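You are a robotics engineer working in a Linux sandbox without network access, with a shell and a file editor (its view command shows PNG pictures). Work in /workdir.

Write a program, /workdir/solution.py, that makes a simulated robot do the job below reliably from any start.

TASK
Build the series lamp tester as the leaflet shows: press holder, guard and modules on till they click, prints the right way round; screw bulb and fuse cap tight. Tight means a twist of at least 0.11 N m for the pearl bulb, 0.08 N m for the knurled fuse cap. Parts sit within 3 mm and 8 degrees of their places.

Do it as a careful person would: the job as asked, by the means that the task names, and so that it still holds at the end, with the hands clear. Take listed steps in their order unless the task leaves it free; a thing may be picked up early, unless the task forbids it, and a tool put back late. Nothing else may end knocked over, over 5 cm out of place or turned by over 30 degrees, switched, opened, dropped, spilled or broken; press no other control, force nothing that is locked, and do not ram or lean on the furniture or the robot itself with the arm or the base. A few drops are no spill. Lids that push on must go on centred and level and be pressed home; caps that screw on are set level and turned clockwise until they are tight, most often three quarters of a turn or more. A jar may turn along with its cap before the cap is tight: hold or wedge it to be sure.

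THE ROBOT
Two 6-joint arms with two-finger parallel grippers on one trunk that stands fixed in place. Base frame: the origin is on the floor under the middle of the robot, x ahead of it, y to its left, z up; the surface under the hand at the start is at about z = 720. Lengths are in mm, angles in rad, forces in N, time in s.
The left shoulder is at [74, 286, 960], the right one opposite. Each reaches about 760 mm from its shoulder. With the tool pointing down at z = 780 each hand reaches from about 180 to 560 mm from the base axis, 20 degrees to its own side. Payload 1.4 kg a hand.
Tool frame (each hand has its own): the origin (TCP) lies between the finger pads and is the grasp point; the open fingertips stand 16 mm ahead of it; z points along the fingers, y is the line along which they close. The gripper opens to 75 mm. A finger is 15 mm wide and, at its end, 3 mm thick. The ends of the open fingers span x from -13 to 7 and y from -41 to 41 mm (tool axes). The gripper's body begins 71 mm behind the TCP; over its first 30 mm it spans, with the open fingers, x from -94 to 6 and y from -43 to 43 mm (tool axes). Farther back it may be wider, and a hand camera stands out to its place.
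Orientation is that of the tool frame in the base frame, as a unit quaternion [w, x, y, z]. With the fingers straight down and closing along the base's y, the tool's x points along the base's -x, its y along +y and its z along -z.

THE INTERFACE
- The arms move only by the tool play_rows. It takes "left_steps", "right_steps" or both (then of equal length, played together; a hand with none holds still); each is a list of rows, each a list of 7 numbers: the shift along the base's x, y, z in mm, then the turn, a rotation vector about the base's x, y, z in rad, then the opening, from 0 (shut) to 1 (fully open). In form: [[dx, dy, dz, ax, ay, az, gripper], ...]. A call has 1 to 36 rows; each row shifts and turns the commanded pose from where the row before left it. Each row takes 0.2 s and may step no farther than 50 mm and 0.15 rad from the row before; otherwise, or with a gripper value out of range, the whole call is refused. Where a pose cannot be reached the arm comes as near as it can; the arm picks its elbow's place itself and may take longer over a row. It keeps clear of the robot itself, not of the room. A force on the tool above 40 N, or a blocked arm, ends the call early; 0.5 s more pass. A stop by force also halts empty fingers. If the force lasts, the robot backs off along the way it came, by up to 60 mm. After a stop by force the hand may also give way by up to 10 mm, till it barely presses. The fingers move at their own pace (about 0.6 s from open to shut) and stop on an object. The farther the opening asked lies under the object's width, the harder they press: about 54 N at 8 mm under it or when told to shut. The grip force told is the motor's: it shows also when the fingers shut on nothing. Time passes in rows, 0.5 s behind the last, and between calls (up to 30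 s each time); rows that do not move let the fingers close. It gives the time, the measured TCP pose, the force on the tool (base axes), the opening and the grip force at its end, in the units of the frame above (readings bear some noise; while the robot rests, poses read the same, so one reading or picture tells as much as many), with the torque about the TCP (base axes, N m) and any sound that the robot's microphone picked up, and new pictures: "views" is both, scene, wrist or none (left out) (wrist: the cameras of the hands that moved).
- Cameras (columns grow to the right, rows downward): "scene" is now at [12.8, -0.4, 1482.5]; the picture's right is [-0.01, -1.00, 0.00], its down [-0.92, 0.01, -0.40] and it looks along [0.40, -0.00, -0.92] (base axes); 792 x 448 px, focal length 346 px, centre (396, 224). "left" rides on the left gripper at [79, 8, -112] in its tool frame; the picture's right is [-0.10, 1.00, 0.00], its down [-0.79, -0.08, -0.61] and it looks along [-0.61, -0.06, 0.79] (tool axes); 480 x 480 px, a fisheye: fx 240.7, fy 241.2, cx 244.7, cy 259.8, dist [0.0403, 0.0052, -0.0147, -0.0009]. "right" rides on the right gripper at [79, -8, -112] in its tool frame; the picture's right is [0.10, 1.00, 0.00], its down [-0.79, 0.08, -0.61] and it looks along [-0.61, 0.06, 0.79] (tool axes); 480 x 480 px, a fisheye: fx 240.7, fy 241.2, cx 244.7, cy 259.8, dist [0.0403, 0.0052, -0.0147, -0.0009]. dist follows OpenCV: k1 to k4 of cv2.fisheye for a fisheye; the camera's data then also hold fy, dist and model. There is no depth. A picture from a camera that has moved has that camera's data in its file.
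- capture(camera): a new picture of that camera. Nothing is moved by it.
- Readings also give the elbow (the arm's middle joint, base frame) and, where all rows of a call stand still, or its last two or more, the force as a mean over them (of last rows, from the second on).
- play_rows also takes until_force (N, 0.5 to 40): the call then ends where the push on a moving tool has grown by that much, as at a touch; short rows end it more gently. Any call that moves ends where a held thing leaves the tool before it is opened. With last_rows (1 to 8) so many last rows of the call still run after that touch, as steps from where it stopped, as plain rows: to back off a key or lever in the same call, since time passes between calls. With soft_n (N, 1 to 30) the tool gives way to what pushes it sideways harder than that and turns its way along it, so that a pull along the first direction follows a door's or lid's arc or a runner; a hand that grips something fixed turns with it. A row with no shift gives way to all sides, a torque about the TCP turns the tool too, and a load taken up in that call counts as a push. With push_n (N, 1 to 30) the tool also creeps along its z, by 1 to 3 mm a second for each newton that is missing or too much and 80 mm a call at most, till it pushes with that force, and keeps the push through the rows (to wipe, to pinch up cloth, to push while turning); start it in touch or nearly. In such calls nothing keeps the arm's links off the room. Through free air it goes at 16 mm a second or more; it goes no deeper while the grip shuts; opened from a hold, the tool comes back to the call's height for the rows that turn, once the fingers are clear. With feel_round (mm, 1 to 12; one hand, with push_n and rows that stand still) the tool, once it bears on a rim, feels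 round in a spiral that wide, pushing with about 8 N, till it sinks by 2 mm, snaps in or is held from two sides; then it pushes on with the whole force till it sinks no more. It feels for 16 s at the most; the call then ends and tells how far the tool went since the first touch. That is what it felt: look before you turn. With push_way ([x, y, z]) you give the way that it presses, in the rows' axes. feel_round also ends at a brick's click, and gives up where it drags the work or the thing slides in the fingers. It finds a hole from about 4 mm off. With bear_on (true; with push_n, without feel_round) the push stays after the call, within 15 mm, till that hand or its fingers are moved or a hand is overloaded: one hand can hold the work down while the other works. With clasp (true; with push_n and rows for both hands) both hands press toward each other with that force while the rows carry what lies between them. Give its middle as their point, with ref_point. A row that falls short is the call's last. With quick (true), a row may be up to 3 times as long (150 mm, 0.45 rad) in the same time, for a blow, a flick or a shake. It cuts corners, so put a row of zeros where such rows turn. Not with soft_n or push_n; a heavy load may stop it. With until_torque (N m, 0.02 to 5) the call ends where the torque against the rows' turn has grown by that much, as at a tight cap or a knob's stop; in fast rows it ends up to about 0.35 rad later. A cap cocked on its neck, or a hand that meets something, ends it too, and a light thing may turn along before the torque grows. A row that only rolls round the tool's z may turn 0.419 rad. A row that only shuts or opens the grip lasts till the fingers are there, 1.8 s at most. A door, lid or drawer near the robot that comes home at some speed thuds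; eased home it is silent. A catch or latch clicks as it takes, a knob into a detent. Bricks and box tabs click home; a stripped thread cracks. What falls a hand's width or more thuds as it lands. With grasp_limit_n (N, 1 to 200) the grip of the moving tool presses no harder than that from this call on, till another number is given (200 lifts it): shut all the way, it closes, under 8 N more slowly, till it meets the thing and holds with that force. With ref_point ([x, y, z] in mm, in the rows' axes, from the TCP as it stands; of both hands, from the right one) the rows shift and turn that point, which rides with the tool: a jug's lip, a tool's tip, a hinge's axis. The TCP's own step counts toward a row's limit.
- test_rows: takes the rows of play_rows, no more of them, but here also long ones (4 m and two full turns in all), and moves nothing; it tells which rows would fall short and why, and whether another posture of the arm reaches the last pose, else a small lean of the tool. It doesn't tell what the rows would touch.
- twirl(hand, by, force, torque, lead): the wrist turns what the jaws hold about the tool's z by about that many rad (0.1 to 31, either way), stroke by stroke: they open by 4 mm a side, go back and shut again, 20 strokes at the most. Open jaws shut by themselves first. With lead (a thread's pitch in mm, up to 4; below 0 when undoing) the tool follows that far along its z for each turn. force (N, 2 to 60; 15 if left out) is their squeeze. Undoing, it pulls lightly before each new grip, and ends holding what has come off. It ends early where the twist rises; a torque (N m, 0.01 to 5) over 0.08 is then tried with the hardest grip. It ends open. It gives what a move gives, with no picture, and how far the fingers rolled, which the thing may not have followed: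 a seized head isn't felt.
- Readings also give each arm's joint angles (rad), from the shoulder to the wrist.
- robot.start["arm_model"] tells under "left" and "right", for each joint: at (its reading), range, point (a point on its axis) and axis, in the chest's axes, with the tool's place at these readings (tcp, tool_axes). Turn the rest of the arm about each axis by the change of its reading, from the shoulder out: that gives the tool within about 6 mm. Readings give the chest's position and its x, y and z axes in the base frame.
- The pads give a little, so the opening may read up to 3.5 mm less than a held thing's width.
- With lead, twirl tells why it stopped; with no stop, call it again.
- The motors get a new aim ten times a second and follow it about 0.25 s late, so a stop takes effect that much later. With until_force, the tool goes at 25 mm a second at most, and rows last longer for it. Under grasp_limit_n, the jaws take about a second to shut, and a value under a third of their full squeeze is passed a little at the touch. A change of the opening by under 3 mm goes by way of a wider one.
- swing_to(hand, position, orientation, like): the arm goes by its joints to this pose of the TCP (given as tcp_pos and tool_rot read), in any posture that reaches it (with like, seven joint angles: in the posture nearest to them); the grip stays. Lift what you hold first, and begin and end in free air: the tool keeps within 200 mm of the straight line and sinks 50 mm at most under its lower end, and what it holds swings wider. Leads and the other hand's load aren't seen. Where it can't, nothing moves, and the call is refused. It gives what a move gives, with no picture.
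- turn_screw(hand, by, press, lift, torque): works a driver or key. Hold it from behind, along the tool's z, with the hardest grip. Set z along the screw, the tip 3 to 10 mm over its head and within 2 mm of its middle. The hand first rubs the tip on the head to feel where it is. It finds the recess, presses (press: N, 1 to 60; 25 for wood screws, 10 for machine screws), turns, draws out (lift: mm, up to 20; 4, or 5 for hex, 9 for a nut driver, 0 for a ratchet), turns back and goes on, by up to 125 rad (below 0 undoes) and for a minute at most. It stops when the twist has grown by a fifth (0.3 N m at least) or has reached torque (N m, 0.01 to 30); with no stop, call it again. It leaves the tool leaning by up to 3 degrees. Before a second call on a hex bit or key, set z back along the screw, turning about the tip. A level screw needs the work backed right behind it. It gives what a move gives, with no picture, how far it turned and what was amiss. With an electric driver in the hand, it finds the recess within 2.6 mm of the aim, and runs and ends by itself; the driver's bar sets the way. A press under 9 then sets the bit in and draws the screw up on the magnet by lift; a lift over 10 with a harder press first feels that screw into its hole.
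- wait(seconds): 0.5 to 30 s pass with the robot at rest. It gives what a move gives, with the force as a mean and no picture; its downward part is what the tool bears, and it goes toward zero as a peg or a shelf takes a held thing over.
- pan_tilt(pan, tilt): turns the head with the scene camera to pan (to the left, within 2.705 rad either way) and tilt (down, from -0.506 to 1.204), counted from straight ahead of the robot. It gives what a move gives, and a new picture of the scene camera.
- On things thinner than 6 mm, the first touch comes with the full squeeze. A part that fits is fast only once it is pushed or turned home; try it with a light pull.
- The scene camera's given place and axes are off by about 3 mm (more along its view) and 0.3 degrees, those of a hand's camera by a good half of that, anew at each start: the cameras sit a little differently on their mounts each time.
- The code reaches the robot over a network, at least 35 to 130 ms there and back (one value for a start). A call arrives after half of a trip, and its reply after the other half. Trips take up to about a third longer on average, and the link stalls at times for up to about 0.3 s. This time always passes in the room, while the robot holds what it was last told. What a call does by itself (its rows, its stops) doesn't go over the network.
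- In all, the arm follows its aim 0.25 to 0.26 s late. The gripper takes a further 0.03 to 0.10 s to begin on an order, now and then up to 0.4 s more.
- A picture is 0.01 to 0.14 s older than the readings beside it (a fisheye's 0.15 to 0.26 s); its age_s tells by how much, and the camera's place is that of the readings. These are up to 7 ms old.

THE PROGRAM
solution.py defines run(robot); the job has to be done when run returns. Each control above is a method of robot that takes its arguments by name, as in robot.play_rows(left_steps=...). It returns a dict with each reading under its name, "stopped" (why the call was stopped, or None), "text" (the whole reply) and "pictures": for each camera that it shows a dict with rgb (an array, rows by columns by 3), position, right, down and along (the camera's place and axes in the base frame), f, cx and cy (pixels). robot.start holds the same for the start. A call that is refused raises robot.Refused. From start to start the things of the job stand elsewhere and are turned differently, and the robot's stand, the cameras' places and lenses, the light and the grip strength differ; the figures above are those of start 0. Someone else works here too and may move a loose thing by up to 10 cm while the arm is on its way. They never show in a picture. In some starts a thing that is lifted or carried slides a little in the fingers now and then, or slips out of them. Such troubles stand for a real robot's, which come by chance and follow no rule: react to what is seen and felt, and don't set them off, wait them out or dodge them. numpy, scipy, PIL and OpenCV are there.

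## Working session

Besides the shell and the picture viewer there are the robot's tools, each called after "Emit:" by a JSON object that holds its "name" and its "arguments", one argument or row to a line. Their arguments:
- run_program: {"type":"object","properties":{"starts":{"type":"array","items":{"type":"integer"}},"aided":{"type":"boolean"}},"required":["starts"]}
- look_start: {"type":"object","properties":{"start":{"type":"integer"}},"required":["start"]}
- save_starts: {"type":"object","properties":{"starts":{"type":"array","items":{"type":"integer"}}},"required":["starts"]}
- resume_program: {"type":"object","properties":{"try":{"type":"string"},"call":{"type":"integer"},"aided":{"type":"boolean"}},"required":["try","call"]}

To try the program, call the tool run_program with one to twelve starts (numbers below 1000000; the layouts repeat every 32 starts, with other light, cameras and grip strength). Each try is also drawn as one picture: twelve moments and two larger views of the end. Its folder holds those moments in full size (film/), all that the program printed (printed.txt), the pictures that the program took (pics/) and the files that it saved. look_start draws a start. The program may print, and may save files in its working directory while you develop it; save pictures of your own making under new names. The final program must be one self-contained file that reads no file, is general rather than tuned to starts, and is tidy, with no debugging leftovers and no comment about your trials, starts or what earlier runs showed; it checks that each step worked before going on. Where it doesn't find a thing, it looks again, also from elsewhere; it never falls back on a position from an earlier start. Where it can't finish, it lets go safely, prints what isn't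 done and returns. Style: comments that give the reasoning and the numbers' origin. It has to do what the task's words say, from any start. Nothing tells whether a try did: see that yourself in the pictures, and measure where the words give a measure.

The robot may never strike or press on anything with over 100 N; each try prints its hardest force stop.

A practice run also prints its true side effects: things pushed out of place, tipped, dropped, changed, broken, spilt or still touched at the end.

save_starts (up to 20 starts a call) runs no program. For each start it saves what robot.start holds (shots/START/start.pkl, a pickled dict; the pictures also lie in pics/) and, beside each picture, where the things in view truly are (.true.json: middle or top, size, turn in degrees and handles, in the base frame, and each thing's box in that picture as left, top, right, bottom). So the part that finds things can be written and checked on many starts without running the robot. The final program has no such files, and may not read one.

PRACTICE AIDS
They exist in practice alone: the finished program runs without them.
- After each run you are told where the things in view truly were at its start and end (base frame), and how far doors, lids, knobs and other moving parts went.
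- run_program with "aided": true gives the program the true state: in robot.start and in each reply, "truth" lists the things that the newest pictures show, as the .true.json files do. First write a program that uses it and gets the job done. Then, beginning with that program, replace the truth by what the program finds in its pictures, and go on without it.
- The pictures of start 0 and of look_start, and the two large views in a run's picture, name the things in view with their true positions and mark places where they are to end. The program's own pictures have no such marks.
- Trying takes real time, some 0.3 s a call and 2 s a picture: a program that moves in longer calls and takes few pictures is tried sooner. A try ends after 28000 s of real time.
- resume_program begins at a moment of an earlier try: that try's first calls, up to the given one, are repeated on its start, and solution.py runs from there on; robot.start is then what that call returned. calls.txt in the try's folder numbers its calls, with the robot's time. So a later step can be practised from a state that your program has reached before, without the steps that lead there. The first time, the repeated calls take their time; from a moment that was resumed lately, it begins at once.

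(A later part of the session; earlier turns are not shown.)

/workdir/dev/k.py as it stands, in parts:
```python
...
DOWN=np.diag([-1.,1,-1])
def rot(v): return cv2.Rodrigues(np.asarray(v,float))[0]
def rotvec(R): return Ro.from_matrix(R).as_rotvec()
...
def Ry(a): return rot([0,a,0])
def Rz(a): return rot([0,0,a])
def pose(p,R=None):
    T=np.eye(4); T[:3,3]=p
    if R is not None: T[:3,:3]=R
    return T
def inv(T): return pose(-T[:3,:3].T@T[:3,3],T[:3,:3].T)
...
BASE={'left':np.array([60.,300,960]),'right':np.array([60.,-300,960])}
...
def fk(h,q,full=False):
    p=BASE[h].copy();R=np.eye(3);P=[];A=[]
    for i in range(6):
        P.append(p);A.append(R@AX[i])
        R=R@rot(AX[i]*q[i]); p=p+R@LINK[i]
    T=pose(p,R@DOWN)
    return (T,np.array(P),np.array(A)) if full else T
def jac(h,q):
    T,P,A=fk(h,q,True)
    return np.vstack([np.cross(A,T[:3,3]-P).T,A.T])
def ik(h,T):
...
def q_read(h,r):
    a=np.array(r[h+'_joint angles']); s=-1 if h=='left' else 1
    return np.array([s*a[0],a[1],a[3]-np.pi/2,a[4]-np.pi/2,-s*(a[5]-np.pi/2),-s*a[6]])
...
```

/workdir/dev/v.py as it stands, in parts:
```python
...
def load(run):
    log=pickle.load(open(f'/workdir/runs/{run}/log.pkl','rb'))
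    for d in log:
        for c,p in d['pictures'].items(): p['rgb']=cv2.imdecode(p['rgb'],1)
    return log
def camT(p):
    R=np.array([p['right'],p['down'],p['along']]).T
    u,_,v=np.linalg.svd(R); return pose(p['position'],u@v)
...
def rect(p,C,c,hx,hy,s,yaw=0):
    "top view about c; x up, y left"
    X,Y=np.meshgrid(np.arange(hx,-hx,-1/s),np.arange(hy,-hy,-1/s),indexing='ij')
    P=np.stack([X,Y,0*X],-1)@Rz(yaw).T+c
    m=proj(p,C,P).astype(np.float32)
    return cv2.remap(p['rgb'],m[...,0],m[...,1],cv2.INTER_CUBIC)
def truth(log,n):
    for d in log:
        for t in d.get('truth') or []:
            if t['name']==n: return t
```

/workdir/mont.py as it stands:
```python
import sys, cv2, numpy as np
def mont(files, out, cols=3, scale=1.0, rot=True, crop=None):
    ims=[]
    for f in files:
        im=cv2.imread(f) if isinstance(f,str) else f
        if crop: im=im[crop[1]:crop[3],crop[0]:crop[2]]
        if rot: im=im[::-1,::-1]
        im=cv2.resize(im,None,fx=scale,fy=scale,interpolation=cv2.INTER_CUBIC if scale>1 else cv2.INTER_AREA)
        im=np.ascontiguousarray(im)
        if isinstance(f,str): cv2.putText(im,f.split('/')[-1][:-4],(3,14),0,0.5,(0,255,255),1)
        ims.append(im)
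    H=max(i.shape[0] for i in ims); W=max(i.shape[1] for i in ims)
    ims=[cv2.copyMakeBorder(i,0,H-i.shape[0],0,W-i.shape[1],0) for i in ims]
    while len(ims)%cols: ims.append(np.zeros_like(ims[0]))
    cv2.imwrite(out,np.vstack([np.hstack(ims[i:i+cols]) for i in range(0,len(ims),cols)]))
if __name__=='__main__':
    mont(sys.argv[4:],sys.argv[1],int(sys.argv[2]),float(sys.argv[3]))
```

```bash
cd /workdir/dev; cat > see.py <<'E'
from k import *
DARK=np.array([-1,-1,-1.])/3; LIGHT=-DARK; ANY=np.zeros(3)
RED=np.array([1,-.6,-.4]); GREEN=np.array([-.5,1,-.2])
def unit(v): return v/(np.linalg.norm(v,axis=-1,keepdims=True)+1e-12)
def carry(T,P): return np.asarray(P,float)@T[:3,:3].T+T[:3,3]
def mount(h):
    s=1 if h=='left' else -1
    R=np.array([[-.0975*s,-.7871,-.609],[.9952,-.0771*s,-.0597*s],[0,-.612,.7908]])
    u,_,v=np.linalg.svd(R)
    return pose([79.2,7.7*s,-112.3],u@v)
FINGER=np.array([(7,0,16),(7,3,16),(-4,0,16),(-4,3,16),(8,24,-52),(12,24,-72),(12,0,-72),(-62,0,-72),(-62,20,-72)],float)
class View:
    def __init__(s,pic,C,M,width):
        s.lens=pic; s.C=C; s.M=M; s.width=width
        s.rgb=cv2.GaussianBlur(pic['rgb'].astype(np.float32),(0,0),0.6)
        free=np.zeros(s.rgb.shape[:2],np.uint8)
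        cv2.circle(free,(int(pic['cx']),int(pic['cy'])),262,1,-1)
        free[:3]=free[:,:3]=free[:,-3:]=0
        hand=np.zeros_like(free)
        for side in (-1,1):
            px=s.pixels(carry(inv(M),(FINGER+[0,width/2,0])*[1,side,1]))
            cv2.fillConvexPoly(hand,cv2.convexHull(np.round(px).astype(np.int32)),1)
        hand[328:,70:420]=1
        s.free=free&(1-cv2.dilate(hand,np.ones((5,5),np.uint8)))
    def pixels(s,X):
        p=s.lens
        r=np.hypot(X[...,0],X[...,1])+1e-9; th=np.arctan2(r,X[...,2]); k=p['dist']; t2=np.minimum(th*th,2.)
        d=th*(1+t2*(k[0]+t2*(k[1]+t2*(k[2]+t2*k[3]))))/r
        return np.stack([p['cx']+p['f']*d*X[...,0],p['cy']+p['fy']*d*X[...,1]],-1)
    def project(s,P): return s.pixels(carry(inv(s.C),P))
    def at(s,img,px,how=cv2.INTER_LINEAR):
        m=px.reshape(-1,2).astype(np.float32); n=len(m); w=1024
        m=np.concatenate([m,np.zeros((-n%w or (w if n==0 else 0),2),np.float32)]).reshape(-1,w,2)
        o=cv2.remap(img,m,None,how)
        return o.reshape((-1,)+img.shape[2:])[:n].reshape(px.shape[:-1]+img.shape[2:])
    def sees(s,px): return s.at(s.free,px,cv2.INTER_NEAREST)>0
def outline(size,step):
    "points and outward normals round a rectangle (two sizes) or a circle (one)"
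    if len(size)==1:
        n=max(12,int(np.pi*size[0]/step)); a=(np.arange(n)+.5)*2*np.pi/n
        N=np.c_[np.cos(a),np.sin(a),0*a]; return N*size[0]/2,N
    P=[];N=[]
    for i in (0,1):
        n=max(2,int(size[1-i]/step)); t=np.linspace(-1,1,n)*(size[1-i]/2-min(2.0,size[1-i]/4))
        for sg in (-1,1):
            p=np.zeros((n,3));p[:,i]=sg*size[i]/2;p[:,1-i]=t; P.append(p)
            m=np.zeros((n,3));m[:,i]=sg;N.append(m)
    return np.vstack(P),np.vstack(N)
Z=np.array([0,0,1.])
class Shape:
    """solids: (size, (x,y), z0, z1, tone, rims); marks: (size,(x,y,z),tone); balls: (dia,z,tone)"""
    def __init__(s,solids=(),marks=(),balls=(),step=2.0):
        s.solids,s.marks,s.balls,s.step=solids,marks,balls,step
    def inside(s,P,grow=0):
        m=np.zeros(P.shape[:-1],bool)
        for size,c,z0,z1,*_ in s.solids:
            x,y=P[...,0]-c[0],P[...,1]-c[1]
            f=np.hypot(x,y)<size[0]/2+grow if len(size)==1 else (abs(x)<size[0]/2+grow)&(abs(y)<size[1]/2+grow)
            m|=f&(P[...,2]>z0-grow)&(P[...,2]<z1+grow)
        for d,z,_ in s.balls: m|=np.linalg.norm(P-Z*z,axis=-1)<d/2+grow
        return m
    def edges(s,eye):
        E=[]
        def add(P,T,O,tone,k):
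            n=len(P); E.append(np.c_[P,np.broadcast_to(T,(n,3)),np.broadcast_to(O,(n,3)),np.tile(tone,(n,1)),np.full(n,k)])
        for k,(size,c,tone) in enumerate(s.marks):
            P,N=outline(size,s.step); add(P+c,np.cross(Z,N),N,tone,k)
        for k,(size,c,z0,z1,tone,which) in enumerate(s.solids):
            P,N=outline(size,s.step); P=P+[c[0],c[1],0]; Tn=np.cross(Z,N)
            near=np.sum((eye-P)*N,1)>0; k=100+10*k
            if 't' in which:
                m=~near if eye[2]>z1 else near
                add(P[m]+Z*z1,Tn[m],N[m] if eye[2]>z1 else Z,tone,k)
            if 'b' in which: add(P[near]+Z*z0,Tn[near],-Z,tone,k+1)
            if 's' in which:
                zs=np.arange(z0+1.5,z1-1.4,s.step); e=eye[:2]-c
                if len(size)==1:
                    a=np.arctan2(e[1],e[0])+np.array([-1,1])*np.arccos(min(1,size[0]/2/np.hypot(*e)))
                    C=np.c_[np.cos(a),np.sin(a)]*size[0]/2
                else:
                    C=np.array([(i*size[0]/2,j*size[1]/2) for i in (-1,1) for j in (-1,1) if (i*e[0]>size[0]/2)!=(j*e[1]>size[1]/2)])
                for x,y in C: add(np.c_[0*zs+x+c[0],0*zs+y+c[1],zs],Z,[x,y,0],tone,k+2)
        for d,z,tone in s.balls:
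            v=eye-Z*z; L=np.linalg.norm(v); v=v/L; a=unit(np.cross(v,[0,1,0.01])); b=np.cross(v,a)
            _,N=outline((d,),s.step); N=N[:,:1]*a+N[:,1:2]*b; k=d/2/L
            add(Z*z+d/2*(k*v+np.sqrt(1-k*k)*N),np.cross(v,N),N,tone,200)
        E=np.vstack(E)
        ray=E[:,None,:3]+unit(eye-E[:,:3])[:,None]*np.arange(1.5,60,1.5)[:,None]
        return E[~s.inside(ray,-0.05).any(1)]
def lay(view,T,E):
    "pixels, unit normals (outward) of edge points"
    p=view.project(carry(T,E[:,:3])); t=unit(view.project(carry(T,E[:,:3]+.1*E[:,3:6]))-p)
    n=np.c_[-t[:,1],t[:,0]]; o=view.project(carry(T,E[:,:3]+.1*unit(E[:,6:9])))-p
    return p,n*np.where(np.sum(n*o,1)<0,-1,1)[:,None]
def seek(view,p,n,tone,reach):
    s=np.arange(-reach-1.5,reach+1.51,.5); t=np.c_[-n[:,1],n[:,0]]
    px=p[:,None]+n[:,None]*s[:,None]
    I=sum(view.at(view.rgb,px+t[:,None]*k) for k in (-1,0,1))/3
    G=(I[:,:-4]-I[:,4:]); s=s[2:-2]; free=view.sees(px[:,2:-2])
    known=np.any(tone!=0,1)[:,None]
    g=np.where(known,np.sum(G*tone[:,None],2),np.linalg.norm(G,axis=2)/1.7)
    peak=(g[:,1:-1]>=g[:,:-2])&(g[:,1:-1]>g[:,2:])&free[:,1:-1]
    val=np.where(peak,np.sqrt(np.maximum(g[:,1:-1],0))*np.exp(-.5*(s[1:-1]/reach)**2),0)
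    i=val.argmax(1)+1; r=np.arange(len(p)); a,b,c=g[r,i-1],g[r,i],g[r,i+1]
    off=s[i]+.25*(a-c)/np.minimum(a-2*b+c,-1e-6)
    return off,np.where(val.max(1)>0,b,0)
def nudge(T,x,axes=None):
    "shift and turn about the thing's origin, in the given axes (else the base's)"
    A=np.eye(3) if axes is None else axes
    return pose(T[:3,3]+A@x[:3],rot(A@x[3:6])@T[:3,:3])
def fit(view,shape,T0,sigma,reaches=(8,5,3,2,2),axes=None,start=None):
    x=np.zeros(7) if start is None else np.r_[start,0]; sig=np.r_[sigma,.3]; eps=np.r_[[.05]*3,[5e-4]*3]
    for reach in reaches:
        T=nudge(T0,x,axes); E=shape.edges(carry(inv(T),view.C[:3,3]))
        p,n=lay(view,T,E); m=view.sees(p); E,p,n=E[m],p[m],n[m]
        if len(E)<8: return T,dict(score=0,n=0)
        off,g=seek(view,p,n,E[:,9:12],reach)
        J=np.stack([np.sum((view.project(carry(nudge(T0,x[:6]+np.eye(6)[i]*eps[i],axes),E[:,:3]))-p)*n,1)/eps[i] for i in range(6)]+[np.sign(E[:,9:12].sum(1))*(np.ptp(E[:,9:12],axis=1)==0)],1)
        w0=np.clip(g/10,0,1)*(g>2); d=np.r_[np.zeros(6),0]; off=off-J[:,6]*x[6]
        for c in np.geomspace(reach,max(.6,reach/5),6):
            w=w0/(1+((off-J@d)/c)**2)**2/.7**2
            H=J.T@(J*w[:,None])+np.diag(sig**-2.); d=np.linalg.solve(H,J.T@(w*off)-x/sig**2)
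        x=x+d
    res=off-J@d
    good=(abs(res)<1)&(g>3)
    return nudge(T0,x,axes),dict(score=good.mean(),n=len(E),cov=np.linalg.inv(H),res=res,E=E,g=g,p=p,nrm=n,x=x,off=off)
def draw(view,shape,T,info=None,scale=3,r=None):
    E=shape.edges(carry(inv(T),view.C[:3,3])); p,n=lay(view,T,E)
    im=cv2.resize((255*(view.lens['rgb'][...,::-1]/255.)**.7).astype(np.uint8),None,fx=scale,fy=scale,interpolation=cv2.INTER_CUBIC)
    for q,m in zip(p,view.sees(p)): cv2.circle(im,tuple(np.round(((q+.5)*scale-.5)*16).astype(int)),12,(0,255,255) if m else (255,0,0),-1,cv2.LINE_AA,4)
    if r:
        c=np.round((p.min(0)+p.max(0))/2*scale).astype(int); r=int(r*scale)
        im=cv2.copyMakeBorder(im,r,r,r,r,0)[max(0,c[1]):max(0,c[1])+2*r,max(0,c[0]):max(0,c[0])+2*r]
    return im
E
cat > a5.py <<'E'
from v import *
import see
from see import View,Shape,DARK,ANY,fit,carry,mount,outline,draw
from scipy.optimize import least_squares
def mk(d,h=None):
    h=h or d['hand']; p=d['pictures'][h]; return View(p,camT(p),mount(h),d[h+'_grip_width'])
def case(x):
    return Shape(marks=[((x[0],),(x[1],x[2],0),DARK),((x[3],x[4]),(x[5],x[6],0),DARK),((x[7],x[8]),(x[9],x[10],0),DARK),((x[11],x[12]),(x[13],x[14],0),DARK)],
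       solids=[((130,230),(0,0),-10,0,ANY,'t')],step=3)
def coarse(v,c,x):
    # template match in top view
    s=0.5; im=rect(v.lens,v.C,c,120,170,s).astype(np.float32).mean(2); fr=rect(dict(v.lens,rgb=v.free*255),v.C,c,120,170,s)>128
    t=np.ones((65,115),np.float32)
    for size,cc,_ in case(x).marks:
        P,_=outline(size,1); P=(P+cc)[:,:2]*.96
        cv2.fillConvexPoly(t,cv2.convexHull(np.round(np.c_[57-P[:,1]*s,32-P[:,0]*s]).astype(np.int32)),0)
    im[~fr]=np.percentile(im[fr],75)
    r=cv2.matchTemplate(im,t[6:-6,6:-6],cv2.TM_CCOEFF_NORMED); i,j=np.unravel_index(r.argmax(),r.shape)
    return np.array([120-(i+26)/s,170-(j+51)/s,0,0,0,0])
if __name__=='__main__':
  x=np.array([35,12,71, 31,45,30,-20, 28,22,-32,3, 24,45,-31,-66.])
  V=[]
  for run in ('006_start1','006_start2','006_start6','006_start12'):
    log=load(run); c=np.array(truth(log,'tester case')['centre'])+[0,0,30]
    for d in log:
        if d['tag']=='case' and d['hand'] in d['pictures']:
            v=mk(d); V.append([run,d,v,c,pose(c+coarse(v,c,x)[:3])])
  sg=[30,30,15,.08,.08,.08]
  for it in range(3):
    obs=[]
    for e in V:
        T,inf=fit(e[2],case(x),e[4],sg,(14,10,7,5,3,2,2) if it==0 else (4,3,2)); e[4]=T
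        if it==2: print(e[0],e[1]['hand'],round(inf['score'],2),inf['n'],T[:3,3]-e[3],np.degrees(rotvec(T[:3,:3])),inf['x'][6].round(2))
        if inf['score']>0.6:
            m=(abs(inf['res'])<2.5)&(inf['g']>6); E=inf['E'][m]
            obs.append((e,E,inf['p'][m]+inf['nrm'][m]*inf['off'][m,None],inf['nrm'][m]))
    x0=x.copy()
    def shift(E,x):
        P=E[:,:3].copy()
        for k,(a,b) in enumerate(zip(case(x0).marks,case(x).marks)):
            m=E[:,12]==k; sc=np.array(b[0])/a[0]
            P[m,:2]=(P[m,:2]-a[1][:2])*sc+b[1][:2]
        return P
    def f(y):
        r=[]
        for i,(e,E,q,n) in enumerate(obs):
            v=e[2]; T=see.nudge(e[4],y[16+7*i:22+7*i]); p=v.project(carry(T,shift(E,y[:15]))); cc=np.array([v.lens['cx'],v.lens['cy']])
            p=(p-cc)*(1+y[15])+cc
            r.append(np.sum((p-q)*n,1)-y[22+7*i]*(E[:,12]<99))
        return np.concatenate(r+[y[22::7]*3])
    from scipy.sparse import lil_matrix
    y0=np.r_[x,0,np.zeros(7*len(obs))]; n=len(f(y0)); S=lil_matrix((n,len(y0)));S[:,:16]=1;k=0
    for i,o in enumerate(obs): S[k:k+len(o[1]),16+7*i:23+7*i]=1;k+=len(o[1]); S[n-len(obs)+i,22+7*i]=1
    r=least_squares(f,y0,jac_sparsity=S,loss='soft_l1',f_scale=.3,x_scale='jac',max_nfev=25); x=r.x[:15]
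    print(len(obs),x,'df',r.x[15]*100,'rms',np.sqrt(np.mean(r.fun**2)),np.median(abs(r.fun)))
  pickle.dump([(e[0],e[1]['hand'],{k:v for k,v in e[1].items() if k!='pictures'},e[2].C,e[3],e[4]) for e in V],open('cal1.pkl','wb'))
  mont([draw(e[2],case(x),e[4],scale=2)[100:760] for e in (V[1],V[2],V[23],V[37])],'/workdir/v/a.png',2,0.8)
E
time python3 a5.py
```

```text
51 [ 34.76  11.97  68.05  30.84  44.91  30.02 -21.95  27.94  21.94 -32.96   1.97  23.89  44.9  -32.82 -66.01] df 0.38694871207786685 rms 0.2781680365202704 0.07397393974629096
51 [ 34.84  11.96  67.92  30.83  44.86  30.01 -22.06  27.94  21.94 -32.99   1.9   23.88  44.88 -32.88 -66.09] df 0.358441968652961 rms 0.17958254842471835 0.0690221773748545
006_start1 right 1.0 259 [-8.92 -2.   -8.76] [0.22 1.83 0.76] 0.15
006_start1 right 1.0 288 [-6.48 -4.35 -8.83] [0.22 1.72 0.65] 0.15
006_start1 right 0.98 319 [-6.4  -2.58 -9.93] [-0.06  1.58  0.91] 0.2
006_start1 right 1.0 187 [-4.16 -5.43 -9.16] [0.28 1.66 0.62] 0.18
006_start1 right 0.99 307 [-3.53 -3.54 -8.98] [0.32 1.92 0.87] 0.16
006_start1 right 0.99 275 [-6.63 -2.57 -9.27] [-0.02  1.75  0.49] 0.17
006_start1 right 1.0 147 [-8.19 -1.6  -8.68] [0.32 1.95 0.78] 0.18
006_start1 right 1.0 294 [ -5.69  -3.45 -10.52] [-0.02  1.53  0.92] 0.18
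006_start1 left 1.0 183 [ -5.06  -7.56 -10.53] [-0.48 -0.35 -2.53] 0.2
006_start1 left 1.0 205 [-2.06 -6.38 -9.94] [-0.31 -0.72 -2.58] 0.19
006_start1 left 1.0 320 [ -0.74  -3.87 -10.13] [ 0.11 -0.7  -2.21] 0.17
006_start1 left 1.0 291 [-1.56 -6.85 -9.39] [-0.42 -0.93 -2.55] 0.18
006_start1 left 1.0 277 [ 4.46 -2.74 -9.27] [ 0.07 -1.2  -1.87] 0.16
006_start2 right 1.0 270 [-6.63  6.59 -9.01] [1.99 0.92 0.5 ] 0.23
006_start2 right 1.0 285 [-3.48  2.79 -8.27] [2.   0.71 0.38] 0.24
006_start2 right 0.99 307 [-3.81  4.17 -7.9 ] [1.78 0.61 0.83] 0.29
006_start2 right 1.0 173 [-3.22  2.47 -7.41] [1.96 0.73 0.39] 0.27
006_start2 right 1.0 269 [-6.12  5.05 -9.46] [2.05 1.09 0.93] 0.26
006_start2 right 0.99 268 [-2.65  2.39 -7.02] [1.74 0.67 0.19] 0.28
006_start2 right 1.0 138 [-7.48  5.2  -7.13] [1.89 1.11 0.34] 0.28
006_start2 right 1.0 290 [ -4.59   5.47 -10.  ] [1.84 0.76 0.82] 0.25
006_start2 left 1.0 181 [-10.54  -0.05 -12.23] [-1.4   4.92  0.29] 0.19
006_start2 left 1.0 208 [ -6.06   1.02 -11.56] [-1.16  4.94  0.03] 0.2
006_start2 left 1.0 320 [ -7.18   2.36 -11.97] [-1.15  4.64 -0.11] 0.17
006_start2 left 0.99 287 [ -9.61   2.96 -13.89] [-0.68  5.17 -0.24] 0.18
006_start2 left 1.0 277 [-11.2    3.5  -14.62] [-1.04  4.81 -0.12] 0.17
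006_start6 right 1.0 279 [ 0.47 11.22 -4.77] [ 1.68 -1.34  0.15] 0.32
006_start6 right 1.0 271 [ 2.53  7.21 -5.37] [ 1.77 -1.58 -0.08] 0.34
006_start6 right 0.55 299 [-6.22  1.66  3.28] [ 1.49  1.59 -0.19] -0.06
006_start6 right 1.0 169 [ 0.19  5.78 -3.72] [ 1.82 -1.37 -0.18] 0.35
006_start6 right 1.0 307 [-0.59  9.01 -5.46] [ 1.74 -1.04  0.11] 0.36
006_start6 right 0.99 264 [ 2.36  6.24 -4.46] [ 1.4  -1.82 -0.27] 0.36
006_start6 right 1.0 125 [-2.98  8.   -2.55] [ 1.49 -1.07  0.11] 0.4
006_start6 right 1.0 285 [-0.83 11.32 -5.56] [ 2.08 -1.49  0.19] 0.34
006_start6 left 1.0 175 [ 3.37  0.98 -6.71] [-0.47 -0.57  2.53] 0.29
006_start6 left 1.0 206 [ 1.95 -2.24 -6.12] [-0.68 -0.03  2.47] 0.23
006_start6 left 1.0 320 [ 4.07 -3.93 -5.07] [-1.49 -0.47  2.68] 0.23
006_start6 left 1.0 292 [ 0.56 -0.58 -6.22] [-0.64 -0.41  2.47] 0.26
006_start6 left 1.0 277 [ 3.25 -2.36 -4.78] [-1.67  0.06  2.81] 0.24
006_start12 right 1.0 264 [-6.84  6.82 -7.18] [1.63 1.2  1.01] 0.35
006_start12 right 1.0 278 [-3.65  2.95 -6.92] [1.54 1.   0.88] 0.35
006_start12 right 0.7 307 [-6.49  1.28 -2.57] [0.46 3.19 0.65] 0.79
006_start12 right 0.99 180 [-3.25  1.86 -6.64] [1.45 0.84 0.92] 0.39
006_start12 right 0.99 279 [-4.29  3.83 -7.37] [1.63 1.15 1.06] 0.37
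006_start12 right 0.99 269 [-3.28  2.89 -6.18] [1.29 1.25 0.74] 0.41
006_start12 right 1.0 139 [-7.15  5.91 -6.  ] [1.57 1.27 0.97] 0.41
006_start12 right 0.64 287 [-10.89  -0.08   1.82] [-0.17  4.79 -0.02] 0.77
006_start12 left 1.0 171 [  1.8  -15.48  -5.3 ] [-1.98 -2.44 -1.14] 0.17
006_start12 left 1.0 199 [  1.77 -15.27  -6.13] [-2.11 -2.61 -1.27] 0.18
006_start12 left 1.0 320 [  4.87 -14.58  -4.4 ] [-2.05 -3.02 -1.08] 0.15
006_start12 left 0.99 287 [ -0.69 -17.17  -6.15] [-2.34 -2.47 -1.25] 0.18
006_start12 left 1.0 277 [  8.42 -15.37  -2.42] [-2.17 -2.9  -0.85] 0.15
51 [ 34.84  11.96  67.92  30.84  44.86  30.01 -22.06  27.95  21.95 -32.99   1.9   23.88  44.89 -32.88 -66.09] df 0.36250663423021556 rms 0.17751785312275853 0.06931422716776849
real	0m25.069s
user	0m25.304s
sys	0m2.923s
```

```bash
cd /workdir/dev; cat > a6.py <<'E'
from v import *
import see
from scipy.optimize import least_squares
D=pickle.load(open('cal1.pkl','rb'))
D=[d for i,d in enumerate(D) if i not in (28,41,46)]
keys=sorted({(d[0],d[1]) for d in D})
def grav(h,q):
    T,P,A=fk(h,q,True)
    coms=[((P[1]+P[2])/2,1.5,1),((P[2]+P[3])/2,1.0,2),(P[3]*.5+P[4]*.5,.5,3),(P[4],.4,4),(see.carry(T,[-35,0,-100]),.8,5)]
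    return np.array([sum(A[j]@np.cross(c-P[j],[0,0,-9.81*m]) for c,m,l in coms if l>=j) for j in range(6)])/1000
G=[grav(d[1],ik(d[1],d[3]@inv(see.mount(d[1])))) for d in D]
print(np.array(G)[:13])
def f(y,mode):
    r=[]
    for (run,h,d,C,c,T),g in zip(D,G):
        k=keys.index((run,h)); o=y[13+12*k:25+12*k]
        M=see.mount(h); q=ik(h,C@inv(M))
        dq=o[:6]+(y[1:7]*g if mode>0 else 0)+(y[7:13]*np.tanh(g/.1) if mode>1 else 0)
        Ct=fk(h,q+dq)@M@pose(o[6:9],rot(o[9:12]))
        A=Ct@inv(C)@T
        r.append(np.r_[A[:3,3]-c-[0,0,y[0]],rotvec(A[:3,:3])*200])
    o=y[13:].reshape(-1,12)
    return np.r_[np.concatenate(r),(o/([.04]*6+[1.5]*3+[.003]*3)).ravel()*.5,y[1:13]*10]
for mode in (0,1,2):
    r=least_squares(f,np.zeros(13+12*len(keys)),args=(mode,),x_scale='jac')
    R=r.fun[:6*len(D)].reshape(-1,6); print(mode,'z',r.x[0],'k',r.x[1:7]*1000,r.x[7:13]*1000,'rms',np.sqrt((R**2).mean(0))*([1]*3+[57.3/200]*3))
    if mode<2: print(r.x[13:].reshape(-1,12)*([57.3]*6+[1]*3+[57.3]*3))
E
python3 a6.py; cat > a7.py <<'E'
from v import *
from a5 import *
D=pickle.load(open('cal1.pkl','rb'))
log=load('006_start1'); L=[d for d in log if d['tag']=='case']
ims=[]
# elevations of the case front and of the fuse holder
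d=L[6]; v=mk(d); T=D[6][5]
def plane(v,T,o,a,b,w,h,s):
    A,B=np.meshgrid(np.arange(0,w,1/s),np.arange(0,h,1/s)); P=np.array(o)+A[...,None]*np.array(a)+B[...,None]*np.array(b)
    im=v.at(v.lens['rgb'],v.project(carry(T,P)),cv2.INTER_CUBIC)[...,::-1]
    im=(255*(im/255.)**.6).astype(np.uint8)
    for y in range(0,h,5): cv2.line(im,(0,y*s),(8,y*s),(0,255,255)); cv2.putText(im,str(round(o[2]+y*b[2])),(8,y*s+4),0,.35,(0,255,255))
    for x in range(0,w,5): cv2.line(im,(x*s,0),(x*s,8),(0,255,255))
    return im
ims.append(plane(v,T,[-65,-60,5],[0,-1,0],[0,0,-1],70,70,6))
for i in (1,2,4,5):
    v=mk(L[i]); T=D[i][5]; e=carry(inv(T),v.C[:3,3])-[35,-90,0]; e[2]=0; a=np.cross([0,0,1],see.unit(e))
    ims.append(plane(v,T,np.array([35,-90,20])-a*17.5,a,[0,0,-1],35,35,12))
mont(ims,'/workdir/v/a.png',3,1,rot=False)
E
python3 a7.py
```

```text
[[ 0.   10.33  5.33 -0.06 -0.03  0.  ]
 [ 0.   10.92  5.31  0.1  -0.01  0.  ]
 [ 0.   10.91  5.44  0.48  0.05 -0.  ]
 [ 0.   10.15  5.15  0.23 -0.   -0.  ]
 [ 0.   10.55  5.2  -0.03  0.05 -0.  ]
 [ 0.   10.36  5.21  0.26  0.05 -0.  ]
 [ 0.    9.17  4.88 -0.07  0.   -0.  ]
 [ 0.   10.16  5.46  0.37  0.01  0.  ]
 [ 0.   12.59  5.36 -0.05  0.02 -0.  ]
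 [ 0.   13.69  5.54  0.13  0.   -0.  ]
 [ 0.   13.83  5.6   0.29 -0.05  0.  ]
 [ 0.   13.67  5.51  0.12 -0.    0.  ]
 [ 0.   12.8   5.91  0.52 -0.02 -0.  ]]
0 z -11.278724031568736 k [ 0.  0.  0.  0. -0.  0.] [-0.  0. -0.  0. -0. -0.] rms [1.19 1.07 0.75 0.14 0.16 0.24]
[[ 0.3   0.39  0.53  0.09  0.08  2.14  1.79  2.47 -3.92 -0.17 -0.09 -0.15]
 [ 0.47 -0.74  1.72 -2.47 -0.88 -1.11  1.09  1.4   2.21  0.01 -0.04 -0.06]
 [ 0.93  3.25 -3.94  3.94  0.19  0.2   1.3   2.79 -6.17  0.14  0.05 -0.01]
 [ 0.6   0.29  0.59 -1.01 -2.12 -1.38 -1.47  1.24 -0.44 -0.09  0.08  0.12]
 [-1.77 -3.04  4.96 -5.69  2.92  1.11  0.85 -0.53 -2.22 -0.11  0.3   0.19]
 [ 0.32  1.29 -1.17  0.27 -2.05 -0.58 -0.49  2.83 -2.93  0.14 -0.1  -0.05]
 [-0.17  1.55 -1.03  0.17  0.36 -2.48  0.35  2.52 -3.   -0.08 -0.06 -0.04]
 [-0.36  2.24 -2.17  1.6  -0.69  0.46 -0.68  4.26 -3.27  0.32 -0.14 -0.09]]
1 z -13.352655259911193 k [-0.   -0.2   1.27 12.26 22.85 -1.93] [ 0. -0.  0.  0.  0. -0.] rms [0.99 1.15 0.74 0.1  0.13 0.24]
[[ 0.27  0.6  -0.22  0.24  0.15  2.17  1.84  0.28 -1.74 -0.16 -0.11 -0.17]
 [ 0.51 -0.78  1.29 -2.38 -1.   -1.15  1.11 -0.86  4.61  0.02  0.04 -0.01]
 [ 0.91  3.38 -4.56  4.01  0.27  0.23  1.27  0.65 -3.91  0.16  0.01 -0.04]
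 [ 0.62  0.41  0.18 -1.04 -2.18 -1.41 -1.4  -0.27  1.11 -0.06  0.12  0.15]
 [-1.77 -3.08  4.57 -5.7   2.97  1.11  0.59 -2.68  0.13 -0.1   0.26  0.17]
 [ 0.37  1.36 -1.64  0.33 -2.15 -0.63 -0.52  0.81 -0.73  0.17 -0.04 -0.01]
 [-0.18  1.81 -1.93  0.44  0.43 -2.47  0.14  0.06 -0.71 -0.1  -0.1  -0.07]
 [-0.34  2.39 -2.65  1.59 -0.77  0.44 -0.64  2.58 -1.51  0.34 -0.09 -0.05]]
2 z -13.164774652070218 k [-0.   -0.56  2.47  6.76 19.92 -1.17] [  0.    15.74 -15.88   1.61   0.36 -11.74] rms [0.97 1.16 0.73 0.1  0.13 0.23]
```

View /workdir/v/a.png

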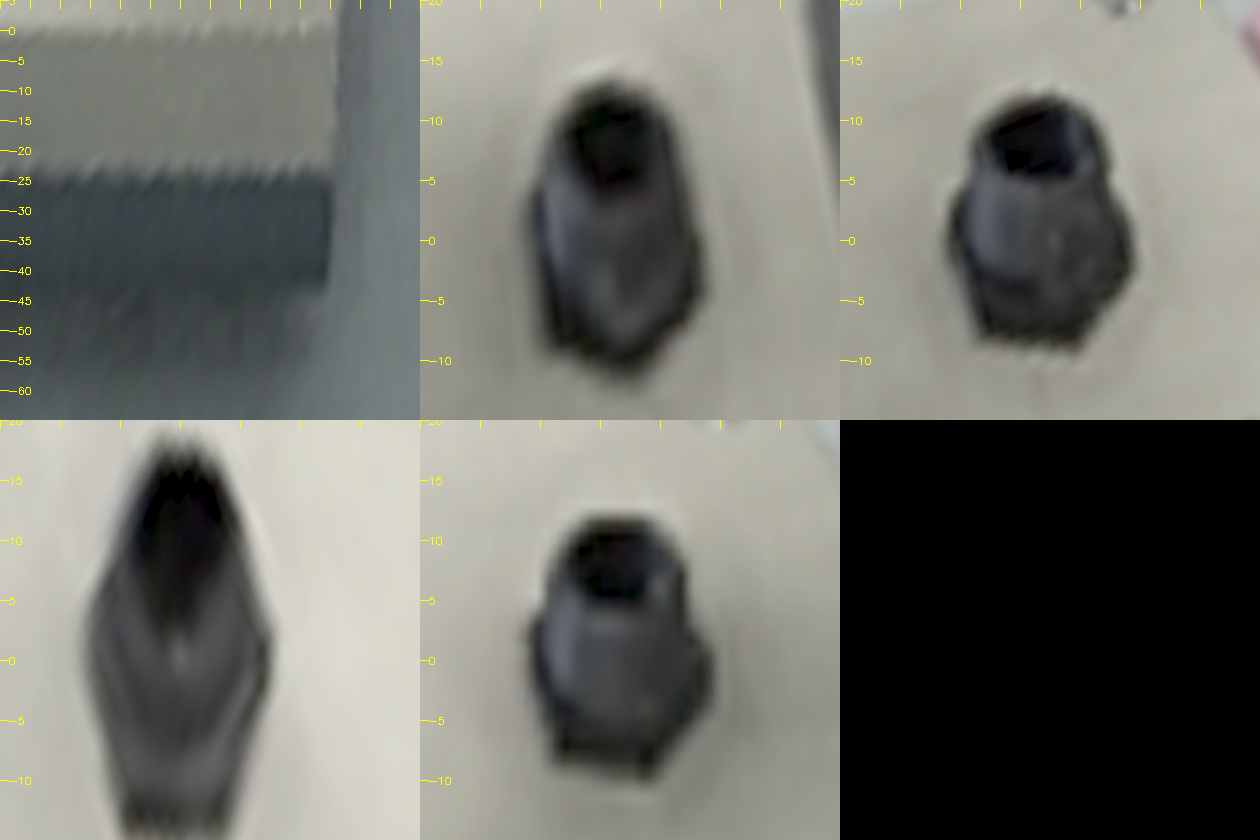

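```bash
cd /workdir/dev
cat > a8.py <<'E'
from v import *
import see
from a5 import mk
from see import *
from scipy.optimize import least_squares
D=pickle.load(open('cal1.pkl','rb'))
D=[d for i,d in enumerate(D) if i not in (28,41,46)]
def calib(run,h):
    O=[d for d in D if d[0]==run and d[1]==h]; M=mount(h)
    def f(o):
        r=[]
        for _,_,d,C,c,T in O:
            A=fk(h,ik(h,C@inv(M))+o[:6])@M@pose(o[6:9])@inv(C)@T
            r.append(np.r_[A[:3,3]-c-[0,0,-8],rotvec(A[:3,:3])*300])
        return np.r_[np.concatenate(r),o/([.04]*6+[1.6]*3)]
    o=least_squares(f,np.zeros(9),x_scale='jac').x
    return o
def cview(d,o):
    v=mk(d); h=d['hand']; M=mount(h); v.C=fk(h,ik(h,v.C@inv(M))+o[:6])@M@pose(o[6:9]); return v
def plane(v,T,o,a,b,w,h,s):
    A,B=np.meshgrid(np.arange(0,w,1/s),np.arange(0,h,1/s)); P=np.array(o)+A[...,None]*np.array(a)+B[...,None]*np.array(b)
    im=v.at(v.lens['rgb'],v.project(carry(T,P)),cv2.INTER_CUBIC)[...,::-1]
    im=(255*(im/255.)**.6).astype(np.uint8)
    for y in range(0,h,5): cv2.line(im,(0,y*s),(8,y*s),(0,255,255)); cv2.putText(im,str(round((np.array(o)+y*np.array(b))[np.argmax(np.abs(b))])),(8,y*s+4),0,.35,(0,255,255))
    for x in range(0,w,5): cv2.line(im,(x*s,0),(x*s,8),(0,255,255))
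    return im
def tpose(t): return pose(t['centre'][:2]+[t['foot_top_z'][0]],Rz(np.radians(t['yaw']+90)))
if __name__=='__main__':
  for run in ('006_start1','006_start2','006_start6','006_start12'):
    for h in BASE:
        o=calib(run,h); 
        e=[]
        for p in ([450,0,800],[450,300,800],[350,150,800],[330,400,950]):
            T=pose(np.array(p)*[1,1 if h=='left' else -1,1],Ry(-.3)@DOWN); e.append(fk(h,ik(h,T)+o[:6])[:3,3]-T[:3,3])
        print(run,h,(o[:6]*57.3).round(1),o[6:].round(1),np.array(e).round(0).tolist())
  run='006_start1'; log=load(run); O={h:calib(run,h) for h in BASE}; ims=[]
  for d in log:
    t=truth(log,d['tag'])
    if not t: continue
    v=cview(d,O[d['hand']]); T=tpose(t); sx,sy,sz=t['size']
    if 'mod' in t['name'] or 'volt' in t['name']:
        if len(ims)==2 and 'volt' in t['name']: continue
        ims.append(plane(v,T,[30,30,sz],[0,-1,0],[-1,0,0],60,60,6))
        ims.append(plane(v,T,[-sy/2,30,45],[0,-1,0],[0,0,-1],60,60,6))
    else:
        e=carry(inv(T),v.C[:3,3]); print(t['name'],e,np.degrees(np.arctan2(e[2]-sz/2,np.hypot(*e[:2])))); e[2]=0; a=np.cross([0,0,1],see.unit(e))
        W=120 if d['hand']=='left' else 45
        ims.append(plane(v,T,np.array([0,0,W*.9])-a*W/2,a,[0,0,-1],W,W,360//W))
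  mont(ims,'/workdir/v/a.png',4,1,rot=False)
E
python3 a8.py
```

```text
006_start1 left [ 0.4  0.1 -0.3  1.  -0.   2.1] [ 1.   1.1 -1.7] [[-0.0, 3.0, 0.0], [-3.0, 1.0, 0.0], [-1.0, 1.0, 0.0], [-3.0, -1.0, 1.0]]
006_start1 right [ 0.5 -0.9  1.3 -1.9 -0.9 -1.1] [0.9 1.6 1.5] [[2.0, 4.0, 2.0], [2.0, 1.0, 1.0], [1.0, 2.0, 1.0], [2.0, -0.0, -1.0]]
006_start2 left [-1.8 -3.4  4.6 -5.1  3.3  1.1] [ 0.7 -0.8 -1.3] [[0.0, -9.0, 10.0], [-0.0, -4.0, 6.0], [-2.0, -1.0, 4.0], [0.0, -0.0, -3.0]]
006_start2 right [ 0.3  1.2 -1.8  1.2 -2.1 -0.6] [-0.7  2.4 -2.2] [[3.0, -1.0, -2.0], [4.0, -3.0, -1.0], [6.0, -1.0, 0.0], [2.0, -5.0, 3.0]]
006_start6 left [-0.1  1.3 -1.8  1.1  0.3 -2.5] [ 0.   1.6 -1.2] [[1.0, 1.0, -3.0], [4.0, 2.0, -2.0], [4.0, -0.0, -1.0], [3.0, 3.0, 2.0]]
006_start6 right [-0.3  2.2 -2.9  2.6 -0.8  0.4] [-0.9  3.6 -2.3] [[2.0, -5.0, -6.0], [2.0, -5.0, -4.0], [5.0, -3.0, -2.0], [1.0, -5.0, 3.0]]
006_start12 left [ 0.9  2.9 -4.7  5.2  0.2  0.2] [ 1.2  1.4 -3.3] [[2.0, 9.0, -4.0], [2.0, 7.0, -2.0], [6.0, 4.0, 0.0], [-2.0, 5.0, 7.0]]
006_start12 right [ 0.5 -0.1  0.4 -0.5 -2.  -1.3] [-1.   1.3 -0.2] [[1.0, 0.0, -1.0], [0.0, -1.0, -1.0], [1.0, -2.0, -1.0], [-1.0, -2.0, -1.0]]
beige fuse [-122.66    7.47  151.62] 47.81988651965409
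knurled fuse cap [-80.03 -80.93 174.25] 55.11593853933317
pearl bulb [-101.39  -44.72  243.26] 61.752435986705045
bulb guard [-80.37  16.34 264.14] 68.99980062263278
bulb guard [-118.67  -37.2   209.21] 51.917381466278954
lamp holder [-123.79   20.59  200.07] 53.737566902985236
```

View /workdir/v/a.png

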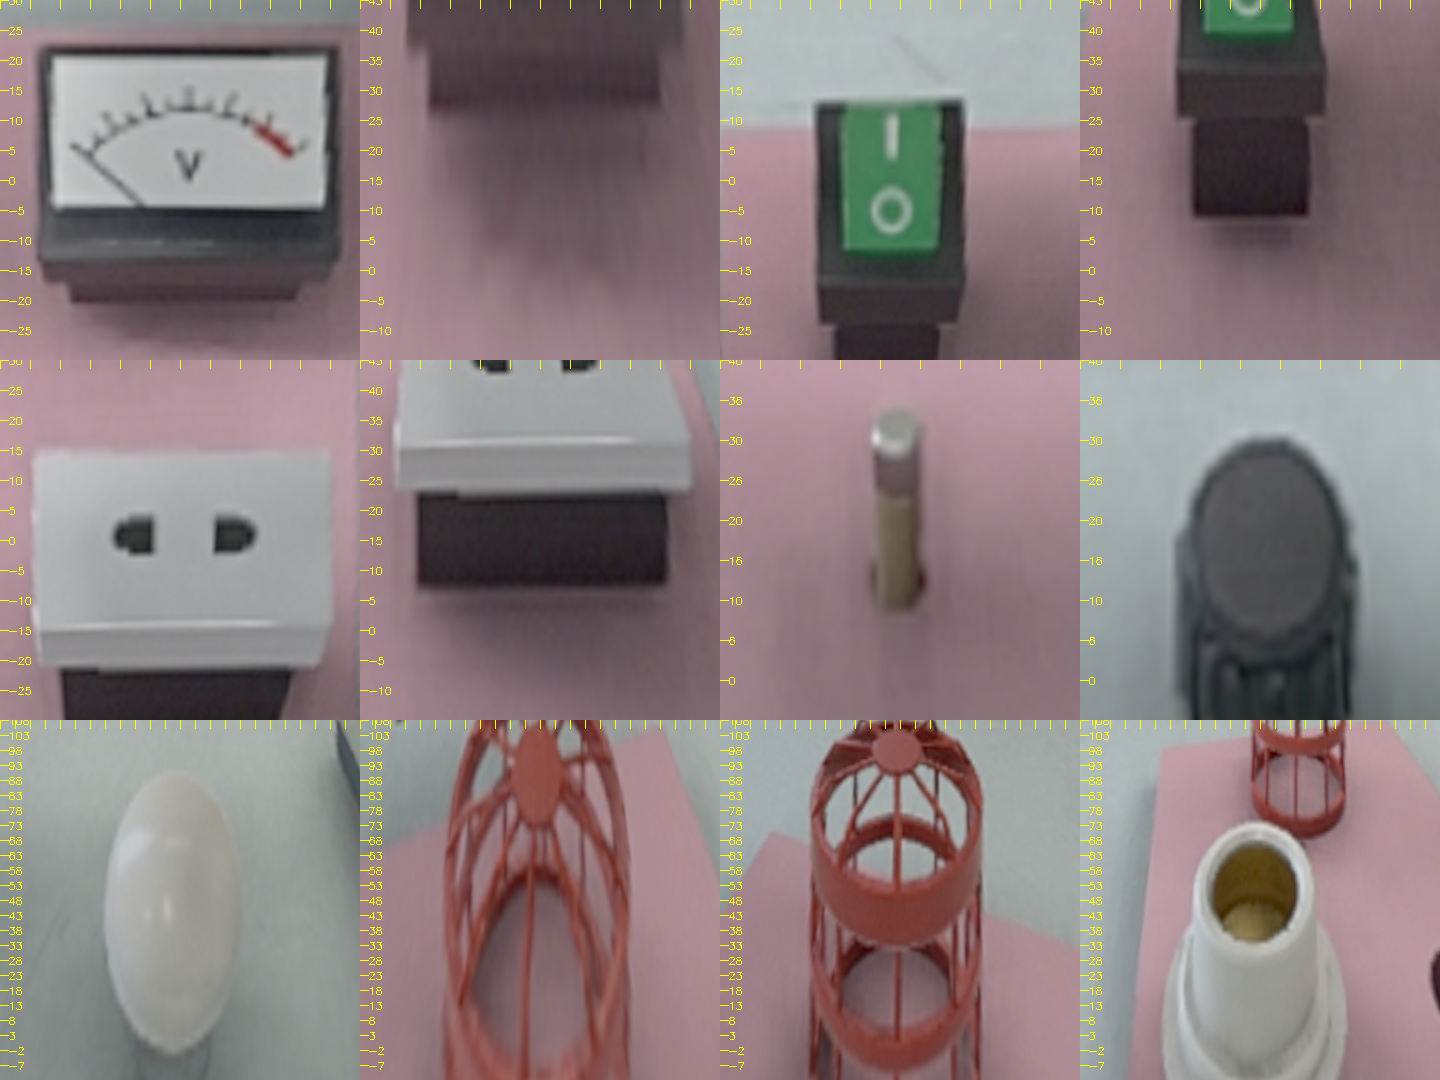

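```bash
cd /workdir/dev; cat > a9.py <<'E'
from v import *
for run in ('006_start1','006_start2','006_start6','006_start12'):
  log=load(run)
  for h in BASE:
    L=[d for d in log if d['hand']==h]; E=[];S=[];F=[]
    for a,b in zip(L,L[1:]):
        dq=ik(h,b['cmd'])-ik(h,a['cmd']); e=ik(h,b['cmd'])-q_read(h,b); E.append(e*1000); S.append(np.where(abs(dq)>.04,np.sign(dq),0))
        J=jac(h,q_read(h,b)); J[:3]/=1000; F.append(J.T@np.r_[b[h+'_mean force'],b[h+'_ft_torque']])
    E=np.array(E);S=np.array(S);F=np.array(F)
    print(run,h,' | '.join(f"{E[S[:,j]>0,j].mean():5.1f}±{E[S[:,j]>0,j].std():3.1f} {E[S[:,j]<0,j].mean():5.1f}±{E[S[:,j]<0,j].std():3.1f}" for j in range(6)))
    print('      k',[round(np.polyfit(E[:,j]/1000,F[:,j],1)[0],1) for j in range(6)],[round(np.corrcoef(E[:,j],F[:,j])[0,1],2) for j in range(6)])
E
python3 a9.py 2>/dev/null | sed 's/np.float64//g'
```

```text
006_start1 left   4.7±3.2  -4.2±0.7 |  11.8±5.3 -13.0±2.4 |   4.0±6.7  -7.3±8.4 |   9.2±4.6  -6.4±5.4 |   6.0±1.8  -6.9±2.8 |   6.6±2.3  -5.8±1.8
      k [(-19.0), (26.9), (-73.8), (41.0), (0.9), (-0.9)] [(-0.63), (0.91), (-0.83), (0.5), (0.08), (-0.14)]
006_start1 right   4.9±1.3  -4.6±2.2 |  11.9±1.9 -14.6±3.8 |   9.3±5.3 -10.3±2.9 |   6.6±3.5 -10.0±4.7 |   6.7±2.9  -9.3±2.9 |   5.9±3.5  -7.5±1.7
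      k [(-21.0), (22.0), (-86.6), (27.6), (1.4), (-4.2)] [(-0.81), (0.77), (-0.89), (0.32), (0.2), (-0.5)]
006_start2 left   2.0±1.4  -5.8±1.4 |  12.8±2.3 -11.0±2.9 |   7.4±3.0 -11.8±5.6 |   7.9±4.8  -4.7±2.4 |   7.9±1.6  -6.8±1.9 |   6.3±1.0  -7.3±1.9
      k [(-8.3), (18.0), (-78.9), (18.4), (1.5), (-4.1)] [(-0.39), (0.66), (-0.86), (0.22), (0.2), (-0.61)]
006_start2 right   4.0±1.2  -2.0±2.7 |  11.5±3.5 -16.7±3.3 |  11.7±6.4  -8.5±6.0 |   5.5±4.9 -12.6±5.0 |   7.2±1.8 -12.0±1.1 |   5.8±2.7  -7.8±3.2
      k [(-24.1), (20.4), (-56.0), (26.9), (-2.2), (-4.6)] [(-0.6), (0.72), (-0.73), (0.32), (-0.3), (-0.4)]
006_start6 left   5.8±1.3  -1.4±1.8 |  14.7±14.4 -14.3±4.7 |   2.5±5.1 -12.1±24.0 |  10.7±11.3  -3.3±5.4 |   6.6±2.7 -10.4±4.4 |   4.1±2.9 -11.2±2.0
      k [(-10.9), (24.2), (-25.5), (27.5), (-3.9), (-1.3)] [(-0.42), (0.79), (-0.44), (0.34), (-0.42), (-0.28)]
006_start6 right   4.7±2.3  -3.6±1.7 |  16.9±5.2 -16.4±4.7 |   6.6±7.6 -17.2±10.1 |  13.2±6.3  -7.4±7.7 |   7.7±1.8  -9.0±1.4 |   8.0±2.1  -6.2±1.5
      k [(-23.9), (21.0), (-45.4), (36.8), (0.4), (-3.1)] [(-0.58), (0.74), (-0.73), (0.56), (0.05), (-0.32)]
006_start12 left   1.1±5.0  -4.9±2.3 |  15.4±6.5 -10.4±1.7 |   3.0±5.3 -14.5±3.5 |  12.4±9.8  -5.5±4.3 |  10.0±3.6  -5.3±2.9 |   4.9±3.7  -6.1±3.4
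      k [(-9.1), (28.5), (-90.7), (50.3), (-1.0), (-3.2)] [(-0.36), (0.82), (-0.8), (0.61), (-0.15), (-0.29)]
006_start12 right   6.1±1.6  -5.0±3.2 |  11.3±3.1 -14.2±2.6 |  11.0±4.6 -10.2±5.5 |   4.7±5.6 -13.6±7.5 |   6.7±2.3  -8.2±2.4 |   8.5±3.3  -7.9±2.0
      k [(-14.3), (22.8), (-67.4), (33.6), (1.3), (-3.5)] [(-0.51), (0.81), (-0.81), (0.56), (0.2), (-0.42)]
```

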